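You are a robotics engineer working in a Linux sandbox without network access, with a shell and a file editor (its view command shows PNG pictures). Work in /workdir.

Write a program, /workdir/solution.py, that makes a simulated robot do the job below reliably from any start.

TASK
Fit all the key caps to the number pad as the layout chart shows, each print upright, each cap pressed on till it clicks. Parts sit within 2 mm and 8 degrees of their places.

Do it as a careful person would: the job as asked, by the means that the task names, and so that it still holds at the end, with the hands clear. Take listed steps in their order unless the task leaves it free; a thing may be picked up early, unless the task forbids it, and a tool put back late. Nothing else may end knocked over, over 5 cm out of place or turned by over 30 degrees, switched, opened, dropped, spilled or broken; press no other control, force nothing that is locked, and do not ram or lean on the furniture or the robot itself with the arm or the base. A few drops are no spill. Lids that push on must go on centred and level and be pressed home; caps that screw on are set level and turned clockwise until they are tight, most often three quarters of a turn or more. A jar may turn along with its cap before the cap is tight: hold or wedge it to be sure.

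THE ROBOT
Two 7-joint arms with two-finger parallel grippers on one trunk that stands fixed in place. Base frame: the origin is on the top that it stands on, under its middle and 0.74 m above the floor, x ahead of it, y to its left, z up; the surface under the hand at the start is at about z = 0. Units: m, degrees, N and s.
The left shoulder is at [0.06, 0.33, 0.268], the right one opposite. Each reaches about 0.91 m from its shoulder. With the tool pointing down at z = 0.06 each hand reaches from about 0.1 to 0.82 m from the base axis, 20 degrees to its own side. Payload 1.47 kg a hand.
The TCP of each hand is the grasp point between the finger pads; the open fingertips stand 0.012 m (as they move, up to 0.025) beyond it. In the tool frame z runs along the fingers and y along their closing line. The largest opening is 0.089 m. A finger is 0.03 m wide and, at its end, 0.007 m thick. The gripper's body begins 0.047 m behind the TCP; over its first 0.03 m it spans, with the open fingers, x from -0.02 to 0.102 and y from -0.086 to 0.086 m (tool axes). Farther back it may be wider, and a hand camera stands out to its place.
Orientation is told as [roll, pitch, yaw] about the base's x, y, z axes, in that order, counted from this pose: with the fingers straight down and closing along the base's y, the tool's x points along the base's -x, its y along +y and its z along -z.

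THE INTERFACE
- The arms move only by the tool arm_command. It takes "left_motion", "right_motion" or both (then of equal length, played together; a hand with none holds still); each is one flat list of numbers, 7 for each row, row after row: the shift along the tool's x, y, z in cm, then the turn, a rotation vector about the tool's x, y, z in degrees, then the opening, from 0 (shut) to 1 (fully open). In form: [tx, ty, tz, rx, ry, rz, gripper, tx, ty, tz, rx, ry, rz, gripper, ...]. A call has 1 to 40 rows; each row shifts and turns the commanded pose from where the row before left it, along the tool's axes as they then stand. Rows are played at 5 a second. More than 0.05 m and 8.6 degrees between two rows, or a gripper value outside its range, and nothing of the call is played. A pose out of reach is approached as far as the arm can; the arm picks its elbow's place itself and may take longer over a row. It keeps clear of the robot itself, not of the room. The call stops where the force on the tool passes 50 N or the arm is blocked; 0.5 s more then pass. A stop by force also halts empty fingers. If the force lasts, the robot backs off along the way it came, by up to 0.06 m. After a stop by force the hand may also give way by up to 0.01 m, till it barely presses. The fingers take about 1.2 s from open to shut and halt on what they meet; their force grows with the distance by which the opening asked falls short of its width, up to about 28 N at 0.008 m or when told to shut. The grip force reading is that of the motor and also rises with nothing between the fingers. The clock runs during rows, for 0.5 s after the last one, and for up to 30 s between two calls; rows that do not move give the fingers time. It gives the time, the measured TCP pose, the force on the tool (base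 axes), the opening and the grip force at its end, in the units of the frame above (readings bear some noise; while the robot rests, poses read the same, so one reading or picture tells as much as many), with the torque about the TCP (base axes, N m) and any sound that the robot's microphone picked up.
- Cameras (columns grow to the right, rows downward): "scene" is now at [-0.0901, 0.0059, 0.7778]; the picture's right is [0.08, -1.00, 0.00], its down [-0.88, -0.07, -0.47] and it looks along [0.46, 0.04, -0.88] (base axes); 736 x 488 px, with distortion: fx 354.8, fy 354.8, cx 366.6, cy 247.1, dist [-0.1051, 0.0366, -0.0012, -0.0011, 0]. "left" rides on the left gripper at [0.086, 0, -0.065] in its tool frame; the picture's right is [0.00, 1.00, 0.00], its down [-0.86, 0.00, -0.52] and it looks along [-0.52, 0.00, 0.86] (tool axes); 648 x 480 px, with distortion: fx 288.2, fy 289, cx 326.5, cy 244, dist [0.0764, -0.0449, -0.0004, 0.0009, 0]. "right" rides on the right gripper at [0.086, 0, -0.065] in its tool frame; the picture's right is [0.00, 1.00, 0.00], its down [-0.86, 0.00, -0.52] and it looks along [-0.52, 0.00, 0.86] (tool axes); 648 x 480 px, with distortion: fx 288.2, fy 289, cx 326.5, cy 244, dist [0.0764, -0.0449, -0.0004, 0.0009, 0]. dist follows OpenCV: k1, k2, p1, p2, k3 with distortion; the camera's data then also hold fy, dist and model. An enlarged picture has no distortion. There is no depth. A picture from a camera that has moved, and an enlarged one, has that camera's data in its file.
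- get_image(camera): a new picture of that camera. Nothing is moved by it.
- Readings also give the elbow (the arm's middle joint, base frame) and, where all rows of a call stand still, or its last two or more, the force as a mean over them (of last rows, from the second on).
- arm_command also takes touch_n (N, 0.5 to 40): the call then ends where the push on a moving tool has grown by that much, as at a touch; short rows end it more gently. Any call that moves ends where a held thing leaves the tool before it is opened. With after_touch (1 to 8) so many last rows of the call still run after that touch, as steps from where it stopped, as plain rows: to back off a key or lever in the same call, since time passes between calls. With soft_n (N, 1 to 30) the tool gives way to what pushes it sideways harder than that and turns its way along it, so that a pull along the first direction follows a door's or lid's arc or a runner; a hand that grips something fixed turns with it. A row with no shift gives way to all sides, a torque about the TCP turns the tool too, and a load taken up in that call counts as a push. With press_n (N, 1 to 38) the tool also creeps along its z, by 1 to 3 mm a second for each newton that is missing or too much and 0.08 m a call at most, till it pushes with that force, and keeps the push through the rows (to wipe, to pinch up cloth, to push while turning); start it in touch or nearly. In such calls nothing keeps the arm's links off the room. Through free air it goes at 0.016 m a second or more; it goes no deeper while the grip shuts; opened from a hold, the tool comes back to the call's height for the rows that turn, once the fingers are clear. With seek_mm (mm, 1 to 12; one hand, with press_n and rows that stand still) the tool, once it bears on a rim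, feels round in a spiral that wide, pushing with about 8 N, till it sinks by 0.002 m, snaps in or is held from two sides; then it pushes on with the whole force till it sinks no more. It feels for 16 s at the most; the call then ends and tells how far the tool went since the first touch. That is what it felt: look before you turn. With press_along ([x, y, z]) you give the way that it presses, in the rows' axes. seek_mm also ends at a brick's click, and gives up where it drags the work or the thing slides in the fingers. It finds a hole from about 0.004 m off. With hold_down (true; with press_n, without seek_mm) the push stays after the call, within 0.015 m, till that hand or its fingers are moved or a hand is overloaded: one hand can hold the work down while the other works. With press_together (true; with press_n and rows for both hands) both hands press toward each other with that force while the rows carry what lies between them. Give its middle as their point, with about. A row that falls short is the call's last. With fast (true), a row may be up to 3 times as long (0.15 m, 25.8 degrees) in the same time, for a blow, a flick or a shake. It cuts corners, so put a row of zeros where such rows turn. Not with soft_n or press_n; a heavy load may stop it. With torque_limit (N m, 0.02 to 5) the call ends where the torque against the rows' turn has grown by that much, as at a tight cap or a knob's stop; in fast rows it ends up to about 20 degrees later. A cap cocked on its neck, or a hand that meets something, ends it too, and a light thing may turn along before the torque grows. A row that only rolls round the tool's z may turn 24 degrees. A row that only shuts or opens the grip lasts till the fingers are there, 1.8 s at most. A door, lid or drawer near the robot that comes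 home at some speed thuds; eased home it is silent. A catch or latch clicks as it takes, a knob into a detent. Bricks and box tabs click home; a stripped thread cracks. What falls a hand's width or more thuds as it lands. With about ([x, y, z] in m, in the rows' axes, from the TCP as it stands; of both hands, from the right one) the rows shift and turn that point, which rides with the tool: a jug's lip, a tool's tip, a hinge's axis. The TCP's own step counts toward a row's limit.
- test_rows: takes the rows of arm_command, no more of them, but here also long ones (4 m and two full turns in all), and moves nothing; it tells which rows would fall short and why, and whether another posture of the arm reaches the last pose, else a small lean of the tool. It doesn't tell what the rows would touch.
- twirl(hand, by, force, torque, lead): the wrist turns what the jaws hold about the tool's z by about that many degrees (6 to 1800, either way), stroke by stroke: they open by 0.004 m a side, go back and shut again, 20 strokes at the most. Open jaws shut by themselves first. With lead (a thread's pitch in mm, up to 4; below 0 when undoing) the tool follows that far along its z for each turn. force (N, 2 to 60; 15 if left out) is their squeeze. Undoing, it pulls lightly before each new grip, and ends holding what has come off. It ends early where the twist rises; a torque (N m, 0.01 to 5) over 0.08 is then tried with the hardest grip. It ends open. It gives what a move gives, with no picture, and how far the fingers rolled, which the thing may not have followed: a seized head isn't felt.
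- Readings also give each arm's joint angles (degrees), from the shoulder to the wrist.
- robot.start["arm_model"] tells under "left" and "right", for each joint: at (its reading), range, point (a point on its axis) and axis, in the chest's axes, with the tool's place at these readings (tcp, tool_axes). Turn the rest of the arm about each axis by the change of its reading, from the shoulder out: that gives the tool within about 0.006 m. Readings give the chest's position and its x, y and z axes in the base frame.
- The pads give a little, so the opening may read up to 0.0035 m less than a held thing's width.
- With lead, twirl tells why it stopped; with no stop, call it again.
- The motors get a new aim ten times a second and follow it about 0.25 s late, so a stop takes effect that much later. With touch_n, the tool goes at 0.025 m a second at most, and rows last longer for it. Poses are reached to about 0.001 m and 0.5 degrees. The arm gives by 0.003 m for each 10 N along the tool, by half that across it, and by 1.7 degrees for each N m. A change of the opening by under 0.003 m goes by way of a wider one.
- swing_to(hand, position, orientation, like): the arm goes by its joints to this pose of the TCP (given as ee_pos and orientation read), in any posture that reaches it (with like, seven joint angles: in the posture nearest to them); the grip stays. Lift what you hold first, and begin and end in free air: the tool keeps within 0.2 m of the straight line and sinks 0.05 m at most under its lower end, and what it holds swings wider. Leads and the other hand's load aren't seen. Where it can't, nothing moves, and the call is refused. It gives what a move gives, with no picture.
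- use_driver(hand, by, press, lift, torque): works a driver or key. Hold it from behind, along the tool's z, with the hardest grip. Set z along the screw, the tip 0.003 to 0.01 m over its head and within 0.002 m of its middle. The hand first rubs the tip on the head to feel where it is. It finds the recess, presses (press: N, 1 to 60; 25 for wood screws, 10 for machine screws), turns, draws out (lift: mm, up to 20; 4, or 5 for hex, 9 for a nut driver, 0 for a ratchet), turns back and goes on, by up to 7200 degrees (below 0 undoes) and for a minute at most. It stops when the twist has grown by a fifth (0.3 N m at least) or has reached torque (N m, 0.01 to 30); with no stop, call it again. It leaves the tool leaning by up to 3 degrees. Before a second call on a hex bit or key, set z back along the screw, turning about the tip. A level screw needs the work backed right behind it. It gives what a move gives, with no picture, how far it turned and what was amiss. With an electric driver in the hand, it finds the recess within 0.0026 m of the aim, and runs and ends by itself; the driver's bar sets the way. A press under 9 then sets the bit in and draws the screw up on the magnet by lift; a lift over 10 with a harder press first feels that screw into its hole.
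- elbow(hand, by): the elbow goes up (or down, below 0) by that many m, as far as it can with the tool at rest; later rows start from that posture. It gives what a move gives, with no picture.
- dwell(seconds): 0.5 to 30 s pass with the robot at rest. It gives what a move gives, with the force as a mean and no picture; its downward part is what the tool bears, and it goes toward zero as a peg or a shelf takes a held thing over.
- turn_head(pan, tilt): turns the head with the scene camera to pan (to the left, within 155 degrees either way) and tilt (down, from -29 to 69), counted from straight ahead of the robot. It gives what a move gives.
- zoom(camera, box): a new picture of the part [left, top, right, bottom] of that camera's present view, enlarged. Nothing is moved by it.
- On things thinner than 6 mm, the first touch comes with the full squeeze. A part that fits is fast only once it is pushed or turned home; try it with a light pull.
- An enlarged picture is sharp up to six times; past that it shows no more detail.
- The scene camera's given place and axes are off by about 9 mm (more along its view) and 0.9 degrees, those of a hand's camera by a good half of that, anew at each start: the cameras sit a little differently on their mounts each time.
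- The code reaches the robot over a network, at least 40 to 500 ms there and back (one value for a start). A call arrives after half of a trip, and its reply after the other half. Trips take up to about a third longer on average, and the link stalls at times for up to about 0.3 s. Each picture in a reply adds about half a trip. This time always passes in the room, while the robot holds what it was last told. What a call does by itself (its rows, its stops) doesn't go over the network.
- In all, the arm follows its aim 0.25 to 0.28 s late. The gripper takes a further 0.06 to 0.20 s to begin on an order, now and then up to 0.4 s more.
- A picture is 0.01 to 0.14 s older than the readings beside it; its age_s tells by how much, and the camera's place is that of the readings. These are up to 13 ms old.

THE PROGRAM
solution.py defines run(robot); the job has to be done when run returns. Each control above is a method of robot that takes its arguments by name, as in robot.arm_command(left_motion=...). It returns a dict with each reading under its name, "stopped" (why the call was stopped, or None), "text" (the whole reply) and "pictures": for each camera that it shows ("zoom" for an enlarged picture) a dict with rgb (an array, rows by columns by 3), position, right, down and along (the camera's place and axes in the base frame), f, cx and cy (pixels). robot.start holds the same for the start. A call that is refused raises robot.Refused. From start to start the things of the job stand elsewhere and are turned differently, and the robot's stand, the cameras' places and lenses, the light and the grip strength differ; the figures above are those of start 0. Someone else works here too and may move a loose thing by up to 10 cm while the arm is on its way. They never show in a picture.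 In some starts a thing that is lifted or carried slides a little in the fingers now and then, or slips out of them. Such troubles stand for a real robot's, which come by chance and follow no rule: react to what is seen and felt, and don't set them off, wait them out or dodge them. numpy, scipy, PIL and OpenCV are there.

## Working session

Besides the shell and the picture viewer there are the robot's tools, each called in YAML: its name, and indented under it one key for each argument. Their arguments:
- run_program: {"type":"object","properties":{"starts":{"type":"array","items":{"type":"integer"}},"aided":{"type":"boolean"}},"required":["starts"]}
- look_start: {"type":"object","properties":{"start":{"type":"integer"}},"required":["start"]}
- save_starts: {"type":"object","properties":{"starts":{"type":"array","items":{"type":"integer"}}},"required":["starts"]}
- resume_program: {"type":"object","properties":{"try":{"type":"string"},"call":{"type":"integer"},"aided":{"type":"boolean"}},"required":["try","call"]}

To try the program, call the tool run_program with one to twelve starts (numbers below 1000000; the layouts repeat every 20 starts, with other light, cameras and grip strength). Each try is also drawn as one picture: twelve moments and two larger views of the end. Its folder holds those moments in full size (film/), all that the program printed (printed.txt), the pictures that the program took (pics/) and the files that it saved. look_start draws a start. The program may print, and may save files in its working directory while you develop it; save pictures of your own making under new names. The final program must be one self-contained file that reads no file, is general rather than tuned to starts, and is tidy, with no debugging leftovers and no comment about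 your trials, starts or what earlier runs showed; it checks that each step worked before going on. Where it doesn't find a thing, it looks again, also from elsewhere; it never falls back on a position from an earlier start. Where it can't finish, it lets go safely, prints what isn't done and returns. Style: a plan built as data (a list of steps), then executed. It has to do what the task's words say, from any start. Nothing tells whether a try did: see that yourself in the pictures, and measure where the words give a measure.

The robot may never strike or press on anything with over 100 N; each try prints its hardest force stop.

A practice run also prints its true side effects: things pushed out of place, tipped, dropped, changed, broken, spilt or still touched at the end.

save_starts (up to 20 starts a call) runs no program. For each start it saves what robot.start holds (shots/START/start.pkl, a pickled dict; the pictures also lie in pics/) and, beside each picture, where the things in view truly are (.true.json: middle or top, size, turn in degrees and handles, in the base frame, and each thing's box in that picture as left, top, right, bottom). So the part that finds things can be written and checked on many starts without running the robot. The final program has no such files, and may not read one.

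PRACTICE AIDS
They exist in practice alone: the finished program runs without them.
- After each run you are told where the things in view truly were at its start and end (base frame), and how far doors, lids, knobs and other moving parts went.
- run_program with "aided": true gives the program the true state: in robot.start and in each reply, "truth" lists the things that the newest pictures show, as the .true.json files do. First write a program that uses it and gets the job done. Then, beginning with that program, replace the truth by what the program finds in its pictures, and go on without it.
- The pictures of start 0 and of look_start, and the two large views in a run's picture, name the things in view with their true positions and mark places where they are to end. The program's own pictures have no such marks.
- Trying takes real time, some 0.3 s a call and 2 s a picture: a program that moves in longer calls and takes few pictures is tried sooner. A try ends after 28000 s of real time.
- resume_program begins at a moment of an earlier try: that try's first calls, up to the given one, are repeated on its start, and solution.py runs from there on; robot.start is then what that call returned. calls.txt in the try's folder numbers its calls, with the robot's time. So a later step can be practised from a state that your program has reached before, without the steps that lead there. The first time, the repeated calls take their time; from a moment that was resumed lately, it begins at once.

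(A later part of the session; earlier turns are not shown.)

```bash
cd /workdir && sed -n 150,260p runs/012_start0/log.txt | cut -c1-200; sed -n 280,332p src/p7_job.py
```

```text
 750   grasp cost -8.8 yaw -81 pitch 0 [ 0.    0.   27.67] 25 None key 2
 764   held [-0.23  0.11  0.  ] lean 1.8 score 0.56 key 2 w 0.0151
 773   seat touched True miss [ 0.45  0.09 -3.47] w 0.0151
 776   on stem [ 0.15 -0.06 -0.03] tilt 2.8 yaw -2.1 score 0.61 key 2
 781   first touch 1.2 
 783   pressed 1.2 
 785   pressed 1.2 
 787   pressed 1.2 heard: snap
 788 inspect right [ 216.59 -202.22   19.94] tilt 0 score 0.95 again 0
 791   first [ 216.   -202.34   19.93] tilt 0 score 1.08 key 4 others []
 791   grasp cost -8.8 yaw -107 pitch 0 [ 0.    0.   27.67] 25 None key 4
 808   held [-0.37  0.04  0.  ] lean 2.3 score 0.62 key 4 w 0.0152
 815   seat touched True miss [ 0.16 -0.48 -3.38] w 0.0152
 818   on stem [-0.41  0.07  0.  ] tilt 0.5 yaw 0.4 score 0.52 key 4
 823   first touch 1.3 
 826   pressed 1.2 
 828   pressed 1.4 heard: snap
 830   pressed 1.2 heard: snap
 838 inspect right [ 265.82 -318.12   19.93] tilt 0 score 1.06 again 0
 840   first [ 264.67 -318.55   19.89] tilt 0 score 1.08 key 14 others []
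 840   grasp cost -10.0 yaw -157 pitch 0 [ 0.    0.   27.75] 25 None key 14
 854   held [-0.41 -0.15  0.  ] lean 0.9 score 0.72 key 14 w 0.0153
 861   seat touched True miss [ 0.85  0.86 -2.44] w 0.0153
 864   on stem [ 0.42 -0.04  0.01] tilt 1.4 yaw 0.3 score 0.95 key 14
 868   first touch 1.1 heard: snap
 870   pressed 1.1 heard: snap
 872   pressed 1.1 heard: snap
 873   pressed 1.1 heard: snap
 879 inspect right [163.34 -93.02   8.04] tilt 97 score 1.10 again 0
 883   first [163.09 -93.16   8.  ] tilt 98 score 1.06 key False others []
 887   two views [(array([163.19, -93.01,   8.01]), 98, 0.98)]
 887   grasp cost 4.4 yaw 6 pitch -20 [-6.   -0.   26.92] 44 60 key None
 916   put down [ 361.21 -163.46   14.  ] yaw -61 pitch 60 touched True [-0.52 -1.02 -0.02]
 924 inspect right [ 361.21 -163.46   21.  ] tilt 18 score 0.98 again 0
 927   first [ 360.75 -167.04   19.92] tilt 0 score 1.23 key 15 others []
 927   grasp cost -10.0 yaw -151 pitch 0 [ 0.    0.   27.68] 25 None key 15
 941   held [ 0.64  0.07 -0.01] lean 1.9 score 0.97 key 15 w 0.0153
 948   seat touched True miss [ 0.17 -0.12 -3.18] w 0.0153
 951   on stem [-0.7  -0.28  0.04] tilt 2.3 yaw 0.3 score 0.65 key 15
 955   first touch 1.3 
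 958   pressed 0.1 heard: snap
 965 survey 16 fitted; doubts [array([316.36, -28.64,  43.8 ])] loose [ 0.99  0.14  0.14  0.11  0.06  0.03  0.03  0.   -0.   -0.02 -0.03 -0.06 -0.08]
 965 inspect right [316.36 -28.64  43.8 ] tilt 0 score 0.00 again 0
 976   first [316.36 -28.64  43.8 ] tilt 0 score 0.00 key False others []
 980   two views [(array([318.65, -25.65,  50.98]), 16, 0.59), (array([327.6 , -26.24,  27.53]), 83, 0.56)]
 980   grasp cost 0.2 yaw -86 pitch 0 [ 0.   0.  23.7] 44 15 key None
 994 !! Step pick: the fingers shut to 0 mm, not on the cap's 37 mm.
 999 survey 16 fitted; doubts [array([316.36, -28.64,  43.8 ])] loose [ 0.98  0.17  0.14  0.07  0.06  0.03  0.02 -0.01 -0.01 -0.02 -0.05 -0.07 -0.11]
 999 inspect right [316.36 -28.64  43.8 ] tilt 0 score 0.00 again 1
1011   first [316.36 -28.64  43.8 ] tilt 0 score 0.00 key False others []
1015   two views [(array([327.34, -27.74,  30.47]), 87, 0.69), (array([311.25, -28.59,  48.35]), 23, 0.51)]
1015 !! The right hand finds no grip on the cap at [ 0.33 -0.03].
1023 inspect left [400.74 197.2   19.94] tilt 0 score 0.98 again 1
1027   first [401.25 197.27  19.98] tilt 0 score 1.02 key 0 others []
1027   grasp cost -8.8 yaw 8 pitch 0 [ 0.    0.   27.73] 25 None key 0
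1038   held [-0.23  0.09  0.  ] lean 1.7 score 0.61 key 0 w 0.0152
1043   seat touched True miss [-1.08 -0.69 -4.43] w 0.0152
1046   on stem [-1.36  0.29 -0.04] tilt 1.0 yaw 0.9 score 0.51 key 0
1052   first touch 1.4 
1054   pressed 1.3 
1056   pressed 1.4 
1058   pressed 1.4 
1060 !! Step press: the cap on the key in row 1, column 1 didn't click home.
1065 survey 16 fitted; doubts [array([385.9 ,  28.97,  43.8 ]), array([316.36, -28.64,  43.8 ])] loose [ 0.32  0.29  0.24  0.12  0.11  0.06  0.05  0.04  0.04  0.01  0.01  0.   -0.04 -0.06 -0.06 -0.07]
1065 inspect left [316.36 -28.64  43.8 ] tilt 0 score 0.00 again 2
1080   first [316.36 -28.64  43.8 ] tilt 0 score 0.00 key False others []
1085   two views [(array([322.  , -25.51,  31.02]), 90, 0.76), (array([315.45, -26.71,  22.94]), 68, 0.67)]
1085 !! The left hand finds no grip on the cap at [ 0.32 -0.03].
1092 inspect left [385.9   28.97  43.8 ] tilt 0 score 0.00 again 0
1096   first [385.9   28.97  43.8 ] tilt 0 score 0.00 key False others []
1100   two views [(array([374.93,  27.38,  47.05]), 34, 0.64), (array([379.69,  29.71,  43.13]), 8, 0.54)]
1100 !! The left hand finds no grip on the cap at [0.38 0.03].
1100 inspect left [527.09   9.78   5.93] tilt 0 score 0.24 again 0
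1107 !! No cap lies at [0.53 0.01] now.
1107 inspect left [527.16  28.88   5.93] tilt 0 score 0.32 again 0
1109 !! No cap lies at [0.53 0.03] now.
1109 inspect left [529.79  69.04  19.95] tilt 1 score 0.29 again 0
1111 !! No cap lies at [0.53 0.07] now.
1116 survey 16 fitted; doubts [array([385.9 ,  28.97,  43.8 ]), array([316.36, -28.64,  43.8 ])] loose [ 0.31  0.31  0.25  0.12  0.09  0.04  0.04  0.04  0.04  0.02  0.   -0.   -0.03 -0.05 -0.05 -0.12]
1116 inspect left [385.9   28.97  43.8 ] tilt 0 score 0.00 again 1
1132   first [385.9   28.97  43.8 ] tilt 0 score 0.00 key False others []
1137   two views [(array([381.74,  19.  ,  50.47]), 28, 0.61), (array([384.37,  29.74,  43.93]), 10, 0.53)]
1137   grasp cost 0.3 yaw -1 pitch 0 [ 0.   0.  25.2] 44 25 key None
1149 !! Step pick: the fingers shut to 0 mm, not on the cap's 37 mm.
1155 survey 16 fitted; doubts [array([385.9 ,  28.97,  43.8 ]), array([316.36, -28.64,  43.8 ])] loose [ 0.32  0.29  0.25  0.14  0.08  0.05  0.05  0.04  0.04  0.03  0.02  0.   -0.06 -0.06 -0.08 -0.08 
1155 inspect right [316.36 -28.64  43.8 ] tilt 0 score 0.00 again 3
1172   first [316.36 -28.64  43.8 ] tilt 0 score 0.00 key False others []
1176   two views [(array([300.86, -24.52,  23.47]), 99, 0.63), (array([304.81,  -4.34,  23.35]), 95, 0.46)]
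1176 !! The right hand finds no grip on the cap at [ 0.3  -0.03].
1184 inspect right [385.9   28.97  43.8 ] tilt 0 score 0.00 again 2
1188   first [385.9   28.97  43.8 ] tilt 0 score 0.00 key False others []
1192   two views [(array([383.81,  28.7 ,  43.16]), 1, 0.87), (array([384.22,  29.15,  43.82]), 2, 0.84)]
1201   first touch 1.3 
1203   pressed 1.2 
1205   pressed 1.2 
1207   pressed 1.2 
1208 !! Step press: the cap on the key in row 1, column 1 didn't click home.
1215 survey 16 fitted; doubts [array([385.9 ,  28.97,  43.8 ]), array([316.36, -28.64,  43.8 ])] loose [ 0.32  0.28  0.23  0.12  0.1   0.09  0.06  0.05  0.02  0.02  0.   -0.03 -0.03 -0.03 -0.04 -0.07 
1215 inspect left [385.9   28.97  43.8 ] tilt 0 score 0.00 again 3
1233   first [385.9   28.97  43.8 ] tilt 0 score 0.00 key False others []
1237   two views [(array([383.57,  29.18,  42.78]), 2, 0.79), (array([384.71,  30.14,  44.38]), 9, 0.74)]
1245   first touch 1.2 
1248   pressed 1.4 
1250   pressed 1.4 
1252   pressed 1.3 
1253 !! Step press: the cap on the key in row 1, column 1 didn't click home.
1259 survey 16 fitted; doubts [array([385.9 ,  28.97,  43.8 ]), array([316.36, -28.64,  43.8 ])] loose [ 0.31  0.28  0.24  0.15  0.09  0.06  0.04  0.03  0.02  0.01  0.01 -0.02 -0.03 -0.04 -0.05 -0.06 
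1259 inspect left [385.9   28.97  43.8 ] tilt 0 score 0.00 again 4
1274   first [385.9   28.97  43.8 ] tilt 0 score 0.00 key False others []
1279   two views [(array([381.25,  25.46,  24.8 ]), 21, 0.55), (array([375.05,  28.12,  49.08]), 15, 0.54)]
1279 !! The left hand finds no grip on the cap at [0.38 0.03].
        keep("look", view, seen=seen.place, fitted=sorted(self.fitted))  #DEV
        on_pad = self.table.on_pad(seen.place)
        about = [cap for cap in self.table.loose_caps(view, seen.place[:2], np.array([0.045, 0.045])) if cap.score > 0.25]
        cap = min(about, key=lambda cap: length(cap.place - seen.place), default=None)
        if on_pad:
            cap = seen
        elif cap is None or length((cap.place - seen.place)[:2]) > 25 * MM:
            print(f"No cap lies at {seen.place[:2].round(3)} now.")
            return []
        about = [other for other in about if length(other.place - cap.place) > 13 * MM]
        table = replace(self.table, mat=mat_as_seen(view, self.table.mat, cap.place))
        read = not on_pad and cap.score > 0.6 and cap.tilt() < 5 and chart.read([view], cap)
        note("  first", cap.place * 1000, "tilt %.0f score %.2f" % (cap.tilt(), cap.score), "key", read and read.key, "others", [round(o.score, 2) for o in about])  #DEV
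        if not read or read.key in self.fitted or table.mat.outside(cap.place) > 0:
            cap, views = self.measure_from_two_sides(arm, table, view, cap)
            if cap is None:
                print(f"No cap can be made out at {seen.place[:2].round(3)}.")
                return []
            read = cap.tilt() < 12 and chart.read(views, cap)
        if read and read.key in self.fitted:
            print(f"A second cap reads as {key_name(read.key)}.")
            read = None
        cap = read or cap
        if on_pad and read and self.sits_on_stem(cap):
            return [("press", hand, cap.key)]
        if moves > 5 or (moves > 1 and not read and cap.tilt() < 5):
            print(f"The cap at {cap.place[:2].round(3)} can't be made ready.")
            return []
        grasp = self.choose_grasp(arm, table, cap, about)
        if grasp is None:
            print(f"The {hand} hand finds no grip on the cap at {cap.place[:2].round(3)}.")
            return []
        self.loose = [other for other in self.loose if length(other.place - cap.place) > 15 * MM]
        if grasp.pitch_down is None:
            return [("pick", hand, cap, grasp), ("seat", hand, moves), ("check_seat", hand, cap.key, moves)]
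        return [("pick", hand, cap, grasp), ("put_down", hand, grasp.pitch_down, moves)]

    def measure_from_two_sides(self, arm, table, view, cap):
        """The cap's pose, whatever its attitude, from the given view and a second one."""
        yaw = tool_yaw(arm.axes)
        yaws = sorted(yaw + np.array([80, -80]), key=lambda yaw: abs(arm.twist(cap.place, tool_axes(yaw)) - 180))
        second = self.close_look(arm, cap.place, yaws + [yaw + 50, yaw - 50, yaw + 150])
        if second is None:
            return None, None
        keep("second", second, seen=cap.place, fitted=sorted(self.fitted))  #DEV
        views = [view, second]
        if table.on_pad(cap.place):
            found = tilted_caps(views, cap.place[:2], 14 * MM, (0.024, 0.064), self.fitted_caps())
        else:
            flat = table.resting_cap(views, cap.place, 12 * MM)
            found = [replace(flat, score=flat.score + 0.1)] + tilted_caps(views, cap.place[:2], 12 * MM, (0.003, 0.034))[:1]
            if flat.axes[:, 2] @ found[-1].axes[:, 2] > 0.99 and flat.score > 0.5:
                found.pop()
```

```bash
cd /workdir && cat src/p0_head.py src/p6_arm.py src/dev_tail.py src/p3_chart.py
```

```text
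"""Fit the key caps to the number pad as the layout chart shows.

The head camera reads the chart and finds the mat, the pad and the loose caps.
Each hand camera is calibrated on the pad's red stems and then measures every
cap from close by, fitting a model of its edges and matching its print with the
chart.  A cap that lies awkwardly is first stood upright on the mat.  Lengths
are in metres and angles in degrees, in the base frame unless told otherwise.
"""
from dataclasses import dataclass, replace
from itertools import groupby, product

import cv2
import numpy as np
from scipy.optimize import least_squares
from scipy.spatial.transform import Rotation

MM = 0.001
UP = np.array([0.0, 0.0, 1.0])

# The number pad: its stems as (column, row, width, height) in key pitches, seen with the name nearest.
PITCH = 19.05 * MM
KEYS = [(0, 0, 1, 1), (1, 0, 1, 1), (2, 0, 1, 1), (3, 0, 1, 1),
        (0, 1, 1, 1), (1, 1, 1, 1), (2, 1, 1, 1), (3, 1.5, 1, 2),
        (0, 2, 1, 1), (1, 2, 1, 1), (2, 2, 1, 1),
        (0, 3, 1, 1), (1, 3, 1, 1), (2, 3, 1, 1), (3, 3.5, 1, 2),
        (0.5, 4, 2, 1), (2, 4, 1, 1)]
STEM_GRID = PITCH * np.array([[2 - row, 1.5 - column, 0] for column, row, _, _ in KEYS])

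# Heights above the table.
MAT_TOP = 14 * MM
NEST_TOP = 24 * MM
CASE_TOP = 33 * MM
STEM_TOP = 38.8 * MM
STEM_RED = 35.1 * MM        # the red patch round a stem
SEATED_FOOT = 35.5 * MM     # the foot of a cap that has clicked home
LOOSE_FOOT = 36.8 * MM      # the foot of a cap that only rests on its stem

# A cap is a frustum; its frame lies at half height, with z through the print.
CAP_HEIGHT = 11.9 * MM
PRESSED_HEIGHT = 12.3 * MM   # as the fingertips feel it
CAP_TAPER = 1.6 * MM
SOCKET = 2.5 * MM
SHORT, LONG = 8.9 * MM, 18.45 * MM

# The hand.
CAMERA_PLACE = np.array([0.086, 0.0, -0.065])
CAMERA_LEAN = 31.13
FULL_OPENING = 89 * MM

# The robot's feet on the table.
SHOULDERS = {"left": np.array([0.06, 0.33]), "right": np.array([0.06, -0.33])}
ARM_FOOT = 0.075
TRUNK_SHADE = (0.1, 0.045)


def turn(axis, degrees):
    """The matrix of a turn about the x, y or z axis."""
    return Rotation.from_euler(axis, degrees, degrees=True).as_matrix()


def wrap(degrees):
    return (degrees + 180) % 360 - 180


def heading(vector):
    return np.degrees(np.arctan2(vector[1], vector[0]))


def length(vector):
    return np.linalg.norm(vector, axis=-1)


def level_grid(middle, half, step, z):
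    """Points at height z round a middle: rows run along x, columns along y."""
    xs, ys = (m + step * np.arange(-round(h / step), round(h / step) + 1) for m, h in zip(middle, half))
    return np.stack(np.broadcast_arrays(xs[:, None], ys[None, :], z), axis=-1)


# ---------------------------------------------------------------- the robot

class Setback(Exception):
    """A step's check failed; the work goes on from a new look at the table."""


class Stuck(Exception):
    """The work can't go on."""


class Camera:
    """One of the robot's cameras, with what is known of its mounting error."""

    def __init__(self, robot, name, pose):
        self.robot, self.name, self.pose = robot, name, pose
        self.lens = robot.start["pictures"][name]
        self.size = np.array(self.lens["rgb"].shape[1::-1])
        self.error = np.zeros(6)

    def zoom(self, box):
        """An enlarged picture, with the camera where it is meant to be mounted."""
        picture = self.robot.zoom(camera=self.name, box=[float(edge) for edge in box])["pictures"]["zoom"]
        ZOOMS.append(self.name)  #DEV
        centre = np.array([picture["cx"], picture["cy"]])
        return View(picture["rgb"], picture["f"], centre, *self.pose(picture))

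    def look(self, points=None):
        """A picture that just holds the given points, or the whole view."""
        low, high = np.zeros(2), self.size
        if points is not None:
            whole = View(None, self.lens["f"], np.array([self.lens["cx"], self.lens["cy"]]), *self.pose(None))
            at = whole.moved(self.error).pixels(np.reshape(points, (-1, 3)))
            half = self.size * np.clip((np.ptp(at, axis=0) / self.size).max(), 1 / 6, 1) / 2
            middle = np.clip((at.min(0) + at.max(0)) / 2, half, self.size - half)
            low, high = middle - half, middle + half
        return self.zoom(np.r_[low, high]).moved(self.error)


class Head(Camera):
    def __init__(self, robot):
        super().__init__(robot, "scene", self.mount)
        self.mounted = None

    def mount(self, picture):
        if picture is not None:
            self.mounted = np.array(picture["position"]), np.array([picture[way] for way in ("right", "down", "along")]).T
        return self.mounted


class Arm:
    """Moves one hand to poses in the base frame, making up for its sag."""
    TWIST = (22, 338)       # the wrist's range, counted from the direction in which the arm reaches
    ROW_SHIFT, ROW_TURN = 0.045, 8.0

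    def __init__(self, robot, hand):
        self.robot, self.hand = robot, hand
        self.side = 1 if hand == "left" else -1
        self.camera = Camera(robot, hand, self.camera_pose)
        self.sounds = ""
        self.read(robot.start)
        self.aim, self.opening = (self.place, self.axes), FULL_OPENING

    def read(self, reply):
        self.place = np.array(reply[f"{self.hand}_ee_pos"], float)
        self.axes = turn("xyz", reply[f"{self.hand}_orientation"]) @ DOWNWARD
        self.width = reply[f"{self.hand}_gripper_width"]
        self.joints = reply[f"{self.hand}_joint angles"]
        self.sounds += " ".join(line for line in reply.get("text", "").splitlines() if "heard" in line)

    def camera_pose(self, _picture):
        mounted = turn("y", -CAMERA_LEAN) @ turn("z", 90)
        return self.place + self.axes @ CAMERA_PLACE, self.axes @ mounted

    def bearing(self, place):
        return heading(place[:2] - SHOULDERS[self.hand])

    def twist(self, place, axes):
        return self.side * (tool_yaw(axes) - self.bearing(place)) % 360

    def can_twist(self, place, axes):
        return self.TWIST[0] < self.twist(place, axes) < self.TWIST[1]

    def rows(self, path, shift):
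        """The rows along a path of (place, axes, opening); the wrist turns the way that its range allows."""
        rows, (place, axes), opening = [], self.aim, self.opening
        for goal, goal_axes, goal_opening in path:
            yaws = [self.bearing(p) + self.side * self.twist(p, a) for p, a in ((place, axes), (goal, goal_axes))]
            lean, goal_lean = (turn("z", -yaw) @ a for yaw, a in zip(yaws, (axes, goal_axes)))
            leaning = Rotation.from_matrix(lean.T @ goal_lean).as_rotvec()
            swing = yaws[1] - yaws[0]
            count = int(np.ceil(max(length(goal - place) / shift, 0.1,
                                    (abs(swing) + np.degrees(length(leaning))) / self.ROW_TURN)))
            step = (goal - place) / count
            for share in np.arange(1, count + 1) / count:
                turned = turn("z", yaws[0] + share * swing) @ lean @ Rotation.from_rotvec(share * leaning).as_matrix()
                rows.append([*(100 * step @ axes), *Rotation.from_matrix(axes.T @ turned).as_rotvec(degrees=True),
                             min(1.0, goal_opening / FULL_OPENING)])
                axes = turned
            place, opening = goal, goal_opening
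        return np.array(rows).round(4)

    def reaches(self, path):
        """Whether the arm can follow a path, by the robot's own test."""
        if not self.can_twist(*path[-1][:2]):
            return False
        rows = self.rows(path, self.ROW_SHIFT)
        while len(rows) > 40:
            rows = np.array([joined(*pair) for pair in zip(rows[:-1:2], rows[1::2])] + list(rows[len(rows) // 2 * 2:]))
        reply = self.robot.test_rows(**{f"{self.hand}_motion": rows.ravel().tolist()})
        if "every row is in reach" not in reply["text"]: note("  test", reply["text"][:150])  #DEV
        return "every row is in reach" in reply["text"]

    def follow(self, path, shift=ROW_SHIFT, touch=None):
        """Follow a path; with a force given, stop at a touch and tell whether there was one."""
        rows, options = self.rows(path, shift), {"touch_n": touch} if touch else {}
        for first in range(0, len(rows), 40):
            part = rows[first:first + 40]
            reply = self.robot.arm_command(**{f"{self.hand}_motion": part.ravel().tolist()}, **options)
            self.read(reply)
            self.opening = part[-1, 6] * FULL_OPENING
            trace(self, path, reply)  #DEV
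            trouble = reply["stopped"] or ("out of reach" in reply["text"] and "out of reach")
            if trouble:
                self.aim = self.place, self.axes
                if touch and "as was asked" in trouble:
                    return True
                raise Setback(f"the {self.hand} arm stopped: {trouble}")
        place, axes, _ = path[-1]
        askew = Rotation.from_matrix(axes.T @ self.axes).as_rotvec()
        self.aim = place + 0.6 * (self.place - place), axes @ Rotation.from_rotvec(0.6 * askew).as_matrix()
        if length(self.place - place) > 12 * MM or length(askew) > 0.1:
            self.aim = self.place, self.axes
            raise Setback(f"the {self.hand} hand is not where it was sent")
        return False

    def settle(self, place, axes, tolerance, touch=None):
        """Close in on a pose till it is met within a tolerance along each of the tool's axes."""
        for _ in range(6):
            if np.all(np.abs((self.place - place) @ axes) <= tolerance):
                break
            if self.follow([(place, axes, self.opening)], touch=touch):
                return True
        return False

    def grip(self, opening):
        """Move the fingers alone."""
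        self.follow([(*self.aim, opening)] * 2)

    def park(self):
        """Go to the side, out of the head camera's way, with the elbow in line."""
        place = np.array([0.30, 0.44 * self.side, 0.30])
        if self.place[2] < 0.22:
            raised = np.r_[self.place[:2], 0.24]
            self.follow([(raised, self.aim[1], self.opening)])
        reply = self.robot.swing_to(hand=self.hand, position=place.tolist(), orientation=[0, 0, 120 * self.side],
                                    like=[-24.6, -46, 0, 139.6, 0, 86.4, -84.6])
        self.read(reply)
        trace(self, [(place, tool_axes(120 * self.side), 0)], reply)  #DEV
        self.aim = self.place, self.axes


def joined(first, second):
    """One row that does what two rows do in turn."""
    turns = Rotation.from_rotvec([first[3:6], second[3:6]], degrees=True)
    return np.r_[first[:3] + turns[0].apply(second[:3]), (turns[0] * turns[1]).as_rotvec(degrees=True), second[6]]


import builtins, pickle, time
np.set_printoptions(suppress=True, linewidth=200, precision=2)
ZOOMS, KEPT, _files, _job = [], [], {}, {}
def _write(name, *a):
    if name not in _files: _files[name] = open(name, "w")
    _files[name].write(" ".join(str(x) for x in a) + "\n"); _files[name].flush()
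def note(*a): _write("log.txt", "%4.0f" % _job.get("t", 0), *a); _write("trace.txt", *a)
def print(*a): note("!!", *a); _job["last"] = a
def trace(arm, path, reply):
    _job["t"] = reply["time"]; h = arm.hand
    _write("trace.txt", h[0], "%.1f" % reply["time"], np.round(arm.place * 1000, 1), "e", np.round((arm.place - path[-1][0]) * 1000, 1), reply[h + "_orientation"], "F", reply[h + "_ft_force"], "w", arm.width, "j", np.round(arm.joints).astype(int), (reply["stopped"] or "")[:60], [l[:90] for l in reply["text"].splitlines() if "heard" in l or "reach" in l or "left the" in l] or "")
    for l in reply["text"].splitlines():
        if "heard" in l and "snap" not in l: note("  sound", l)
def keep(tag, view, **more):
    KEPT.append(dict(tag=tag, n=len(ZOOMS) - 1, t=_job.get("t", 0), view=(view.f, view.centre, view.place, view.axes), **more))
    pickle.dump(KEPT, open("kept.pkl", "wb"))
def dev_start(robot, job, plan): _job["c0"] = time.time()
def dev_end(): note("end, real %.0f s, cpu %.0f" % (time.time() - _job["c0"], time.process_time())); builtins.print(*_job["last"])


# ---------------------------------------------------------------- the chart and the prints

CELLS = np.array([key[:2] for key in KEYS], float)


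def chart_homography(rgb):
    """The map from (column, row) to the pixels of the pad drawn on the chart, or None."""
    image = smooth(rgb, 0.8)
    light = image.max(2)
    threshold = 0.55 * np.percentile(light, 80)
    panel = np.float32([[-0.8, -0.75], [3.8, -0.75], [3.8, 5.2], [-0.8, 5.2]])
    solid = cv2.morphologyEx((light < threshold).astype(np.uint8), cv2.MORPH_OPEN, np.ones((2, 2)))
    for outline in outlines(solid)[:6]:
        inside = cv2.drawContours(np.zeros_like(solid), [outline], -1, 1, cv2.FILLED)
        size = round(inside.sum() ** 0.5 / 8) | 1
        inside = cv2.morphologyEx(inside, cv2.MORPH_OPEN, np.ones((size, size)))
        cells = [cell for cell in outlines(inside & (light > threshold)) if cv2.contourArea(cell) > inside.sum() / 70]
        if len(cells) < 9:
            continue
        rim = outlines(inside)[0][:, 0]
        corners = np.float32([rim[(rim @ way).argmax()] for way in RING])
        middles = np.array([centroid(cell) for cell in cells])
        mapping = cv2.getPerspectiveTransform(panel, corners)
        for tolerance in (0.4, 0.15):
            gaps = length(cv2.perspectiveTransform(middles[None], np.linalg.inv(mapping))[0][:, None] - CELLS)
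            near = gaps.min(1) < tolerance
            if near.sum() < 9:
                break
            mapping = cv2.findHomography(CELLS[gaps.argmin(1)][near], middles[near])[0]
        else:
            return mapping
    return None


def window(middle, half):
    """A grid of (right, down) offsets, in chart cells, at the scale on which prints are compared."""
    return level_grid(middle[::-1], half[::-1], 0.0125, 0)[..., 1::-1].copy()


def strokes(patch):
    return smooth(patch, 1) - smooth(patch, 8)


def mark_places(key):
    """Where a key's sign and its bar lie in its cell, each as a middle and half sizes."""
    return [((0, -0.09), (0.40, 0.30)), ((0, KEYS[key][3] / 2 - 0.15), (0.32, 0.06))]


class Chart:
    """The print of every key as the chart shows it, and the plane in which the chart leans."""
    CELL_ON_CAP = 14.4 * MM
    FOOT = np.array([[-1.6, 5.4], [8.8, 5.4]])

    def __init__(self, view, mapping):
        grey = smooth(view.rgb, 0.5).mean(2)
        self.marks = [[strokes(sample(grey, cv2.perspectiveTransform(cell + window(*place), mapping)))
                       for place in mark_places(key)] for key, cell in enumerate(CELLS)]
        lens = np.array([[view.f, 0, view.centre[0]], [0, view.f, view.centre[1]], [0, 0, 1]])
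        across, downward, _ = (view.axes @ np.linalg.inv(lens) @ mapping).T
        self.normal = np.cross(downward, across) / length(np.cross(downward, across))
        self.foot = view.on_level(cv2.perspectiveTransform(self.FOOT[None], mapping)[0], 0)

    def distance(self, points):
        return (points - self.foot[0]) @ self.normal

    def covers(self, points):
        """Which points of the table are under or behind the chart."""
        span = self.foot[1] - self.foot[0]
        share = (points - self.foot[0]) @ span / (span @ span)
        return (self.distance(points) < 4 * MM) & (np.abs(share - 0.5) < 0.6)

    def match(self, view, cap, key, up):
        """How well a cap's top, with the given way up, shows a key's sign and bar; 1 at best."""
        grey = smooth(view.rgb.mean(2), 0.1 * MM / view.pixel_size(cap.place))
        fits = []
        for (middle, half), mark in zip(mark_places(key), self.marks[key]):
            offsets = window(middle, np.add(half, (0.08, 0.06 + 0.05 * KEYS[key][3])))
            offsets[..., 1] += middle[1] * 0.16 * (middle[1] > 0.5)
            points = self.CELL_ON_CAP * offsets @ np.array([np.cross(up, UP), -up]) + UP * CAP_HEIGHT / 2
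            patch = sample(grey, view.pixels(cap.world(points)))
            inked = np.ptp(tones(patch)) > 0.25
            fits.append(inked * cv2.matchTemplate(strokes(patch), mark, cv2.TM_CCOEFF_NORMED).max())
        return fits[0] - max(0.0, 0.8 - fits[1])

    def read(self, views, cap):
        """The cap with its key and the way its print points, or None where the print isn't clear."""
        for view in views:
            if cap.facing(view)[TOP] < 0.4:
                continue
            view, matches = view.crop(cap.place, 25 * MM, view.pixel_size(cap.place)), []
            for key, quarter in product(range(len(KEYS)), range(4)):
                right, up, _ = turn("z", 90 * quarter).T
                if tuple(np.rint(np.abs([right[:2], up[:2]]) @ cap.shape.half / SHORT)) == KEYS[key][2:]:
                    matches.append((self.match(view, cap, key, up), key, up))
            (best, key, up), (second, _, _) = sorted(matches, key=lambda match: -match[0])[:2]
            self.last = (best, second)  #DEV
            if best > 0.65 and best - second > 0.05:
                return replace(cap, key=key, print_up=up)
        return None
```

```bash
cd /workdir && grep -n -B3 -A8 "first touch" runs/012_start0/trace.txt | grep -v "^--" | cut -c1-200 | awk 'NR<=24 || (NR>=61 && NR<=72) || (NR>=97 && NR<=108)'; echo; grep -n -A12 "on stem \[-1.36" runs/012_start0/trace.txt | cut -c1-200
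```

```text
39-l 100.2 [343.3  29.3  80.7] e [-1.6  0.8 -0.7] [0.1, -0.1, -90.3] F [-0.4, -0.1, -0.8] w 0.0 j [ -9   6  56 140  -9  37 143]  
40-l 101.3 [344.9  29.1  80.9] e [ 0.   0.6 -0.5] [0.1, -0.1, -90.2] F [-0.2, 1.1, -0.6] w 0.0 j [ -9   7  55 140  -9  37 143]  
41-l 103.6 [346.2  27.9  73.6] e [ 1.3 -0.6  4.2] [0.1, -0.1, -89.7] F [-0.2, -0.6, 1.2] w 0.0 j [ -8   9  54 139 -12  36 146] stopped in row 7 (left hand): the force on the tool changed  
42:  first touch 1.2 
43-l 106.3 [346.3  27.9  72.6] e [0.1 0.  7. ] [-0.3, 0.4, -90.2] F [-0.9, 0.1, 2.2] w 0.0 j [ -7  10  53 139 -13  37 146] stopped in row 9 (left hand): the force on the tool changed  ['heard: snap']
44-  pressed 0.2 heard: snap
45-l 107.4 [344.5  28.8 106.4] e [-0.4  0.3  1.4] [0.3, -0.2, -89.7] F [0.7, 0.1, -0.6] w 0.0 j [-10   0  57 139  -1  40 138]  
46-l 108.8 [339.4  26.6 241.1] e [-5.1 -2.2  1.1] [0.4, -0.3, -89.7] F [0.3, 0.9, 0.2] w 0.0 j [ -7 -18  49 127  15  66 125]  
47-l 113.9 [299.5 440.3 299.3] e [-0.5  0.3 -0.7] [0.0, 0.1, 119.9] F [0.1, 0.8, -0.5] w 0.0 j [-21 -43  -2 141  -2  82 -83]  
48-inspect left [399.02 102.01  19.94] tilt 0 score 0.93 again 0
49-l 117.4 [400.7 101.3 103.3] e [ 1.7 -0.7 -1.7] [0.0, 0.1, 100.0] F [-0.3, -0.1, -0.6] w 0.089 j [ -4   0  37 140   0  40 -46]  
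50-  first [398.7  101.65  20.  ] tilt 0 score 0.99 key 12 others []
80-l 169.5 [326.9   8.   80.3] e [ 1.1 -1.5 -1.1] [0.2, 0.1, 89.9] F [0.2, -0.5, 0.8] w 0.0 j [  9   6  41 139  -6  37 -35]  
81-l 170.6 [325.2   9.6  81.1] e [-0.6  0.1 -0.3] [0.1, 0.1, 89.9] F [-0.1, 0.7, 0.7] w 0.0 j [  9   6  41 139  -6  37 -36]  
82-l 173.1 [326.9   9.5  73.7] e [1.1 0.  4.3] [0.2, 0.1, 89.9] F [-0.2, 0.9, 1.4] w 0.0 j [ 10   7  40 139  -8  36 -34] stopped in row 8 (left hand): the force on the tool changed  
83:  first touch 1.3 
84-l 175.6 [327.1   8.9  72.5] e [ 0.2 -0.6  6.8] [-0.2, -0.1, 90.3] F [0.2, 0.5, 1.6] w 0.0 j [ 10   7  40 139  -8  36 -33] stopped in row 8 (left hand): the force on the tool changed  ['heard: snap'
85-  pressed 0.1 heard: snap
86-l 176.6 [327.2   8.7 106.2] e [ 1.4 -0.8  1.2] [-0.3, 0.0, 90.3] F [0.3, 0.0, -0.4] w 0.0 j [  9   1  42 138  -2  41 -38]  
87-inspect left [224.21  33.97  19.94] tilt 0 score 0.94 again 0
88-l 179.0 [222.6  33.6 106. ] e [-1.6 -0.4  1. ] [-0.1, 0.1, 53.9] F [1.0, -0.3, 0.3] w 0.0884 j [ 22 -17  40 153  17  41 -78]  
89-  first [223.92  34.41  19.93] tilt 0 score 1.10 key 6 others [np.float64(0.45)]
90-  grasp cost -8.8 yaw 54 pitch 0 [ 0.    0.   27.69] 25 None key 6
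91-l 182.5 [224.1  34.2  77.5] e [ 0.2 -0.2 -0.1] [0.3, 0.1, 54.4] F [0.5, 1.2, 0.2] w 0.0372 j [ 20 -11  42 154  14  35 -75]  
192-  on stem [-0.72  0.5   0.01] tilt 1.0 yaw 1.4 score 0.85 key 5
193-l 330.3 [362.7  10.4  81. ] e [-1.2  0.9 -0.4] [0.2, 0.1, -0.1] F [-0.1, -0.1, 0.8] w 0.0003 j [  24    9   22  134   -5   38 -130]  
194-l 332.6 [364.4   8.8  73.7] e [ 0.5 -0.7  4.3] [0.1, 0.0, 0.4] F [0.3, 0.0, 0.7] w 0.0003 j [  25   10   22  134   -6   37 -128] stopped in row 7 (left hand): the force on the tool changed  ['hear
195:  first touch 1.3 heard: snap
196-l 334.9 [364.1   9.   73.6] e [-0.3  0.2  7.9] [0.1, 0.0, -0.1] F [-0.5, 0.5, 1.3] w 0.0003 j [  24   10   22  134   -6   37 -129] stopped in row 7 (left hand): the force on the tool changed  
197-  pressed 1.2 heard: snap
198-l 336.8 [365.1   8.   73.7] e [ 1.  -1.   8.1] [0.1, 0.0, -0.1] F [0.2, 0.3, 1.4] w 0.0003 j [  24   10   22  134   -7   37 -129] stopped in row 6 (left hand): the force on the tool changed  
199-  pressed 1.3 heard: snap
200-l 338.9 [364.6   8.2  73.7] e [-0.5  0.2  8. ] [0.0, -0.2, 0.1] F [-0.6, -0.4, 0.7] w 0.0003 j [  24   10   22  134   -7   37 -128] stopped in row 6 (left hand): the force on the tool changed  
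201-  pressed 1.3 heard: snap
202-l 339.9 [363.8  11.1 105. ] e [-0.1  1.6  0. ] [0.0, 0.2, 0.1] F [0.7, 0.6, 0.1] w 0.0003 j [  23    6   23  133   -3   42 -131]  
203-inspect left [460.82 202.03  19.93] tilt 0 score 1.02 again 0
275-l 440.0 [383.2   8.2  81.5] e [ 0.2 -1.3  0.1] [0.1, 0.1, 180.0] F [-0.6, -0.1, -0.6] w 0.0 j [ 22  11  24 131  -7  39  50]  
276-l 441.1 [383.    9.5  81.4] e [ 0. -0.  0.] [0.1, 0.1, -180.0] F [0.5, 0.2, -0.6] w 0.0 j [ 21  11  24 131  -7  39  50]  
277-l 443.3 [383.5  10.5  73.8] e [0.5 1.  4.4] [0.1, 0.1, -180.0] F [-0.2, 1.4, 0.7] w 0.0 j [ 22  12  23 131  -8  38  50] stopped in row 7 (left hand): the force on the tool changed  
278:  first touch 1.4 
279-l 446.0 [383.3  10.   73.5] e [-0.2 -0.5  7.7] [-0.2, -0.1, -179.8] F [-0.9, 0.2, 0.7] w 0.0 j [ 22  12  23 131  -8  38  51] stopped in row 9 (left hand): the force on the tool changed  
280-  pressed 1.1 
281-l 448.1 [383.2  11.   73.6] e [-0.1  1.   8.1] [-0.2, -0.1, -179.8] F [0.8, -0.1, 0.7] w 0.0 j [ 22  12  23 131  -8  38  51] stopped in row 7 (left hand): the force on the tool changed  
282-  pressed 1.2 
283-l 450.1 [383.2  11.2  73.6] e [0.  0.2 8. ] [-0.2, -0.1, -179.8] F [-0.4, -0.3, 1.7] w 0.0 j [ 22  12  23 131  -8  38  51] stopped in row 6 (left hand): the force on the tool changed  ['heard: sna
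284-  pressed 1.2 heard: snap
285-l 451.2 [383.1  10.6 104.7] e [ 0.1  1.1 -0.3] [0.3, 0.0, -179.8] F [0.0, 0.0, 0.1] w 0.0 j [ 21   8  24 130  -4  42  48]  
286-inspect left [309.54 342.8    5.94] tilt 0 score 0.75 again 0

680:  on stem [-1.36  0.29 -0.04] tilt 1.0 yaw 0.9 score 0.51 key 0
681-l 1048.3 [384.6  27.8  80. ] e [ 1.6 -0.8 -1.4] [0.0, 0.1, 0.1] F [-0.2, 0.4, 0.8] w 0.0 j [  29    9   14  133   -3   38 -134]  
682-l 1049.4 [383.4  27.6  81.1] e [ 0.4 -1.  -0.3] [0.0, 0.0, 0.1] F [-0.4, 0.0, 0.1] w 0.0 j [  29    9   14  134   -3   38 -134]  
683-l 1051.6 [381.3  29.2  73.8] e [-1.7  0.6  4.4] [0.0, 0.1, 0.1] F [-0.1, 0.0, -0.5] w 0.0 j [  29    9   14  134   -4   37 -134] stopped in row 7 (left hand): the force on the tool changed  
684-  first touch 1.4 
685-l 1054.1 [383.1  28.6  73.7] e [ 1.8 -0.6  7.9] [0.1, 0.3, 0.1] F [0.0, -0.1, 0.6] w 0.0 j [  29   10   14  134   -4   37 -134] stopped in row 8 (left hand): the force on the tool changed  
686-  pressed 1.3 
687-l 1056.4 [383.1  28.6  73.8] e [0.  0.  8.1] [0.1, -0.2, 0.0] F [-0.7, 0.7, 1.6] w 0.0 j [  29   10   14  134   -4   37 -134] stopped in row 7 (left hand): the force on the tool changed  
688-  pressed 1.4 
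689-l 1058.5 [383.1  28.6  73.8] e [0. 0. 8.] [0.1, -0.2, 0.0] F [0.4, 0.3, 0.3] w 0.0 j [  29   10   14  134   -4   37 -134] stopped in row 6 (left hand): the force on the tool changed  
690-  pressed 1.4 
691-l 1059.7 [382.7  29.3 104.4] e [-0.3  0.7 -0.6] [0.1, -0.3, 0.0] F [0.2, 0.9, 0.7] w 0.0 j [  29    5   14  133   -2   42 -135]  
692-!! Step press: the cap on the key in row 1, column 1 didn't click home.
```

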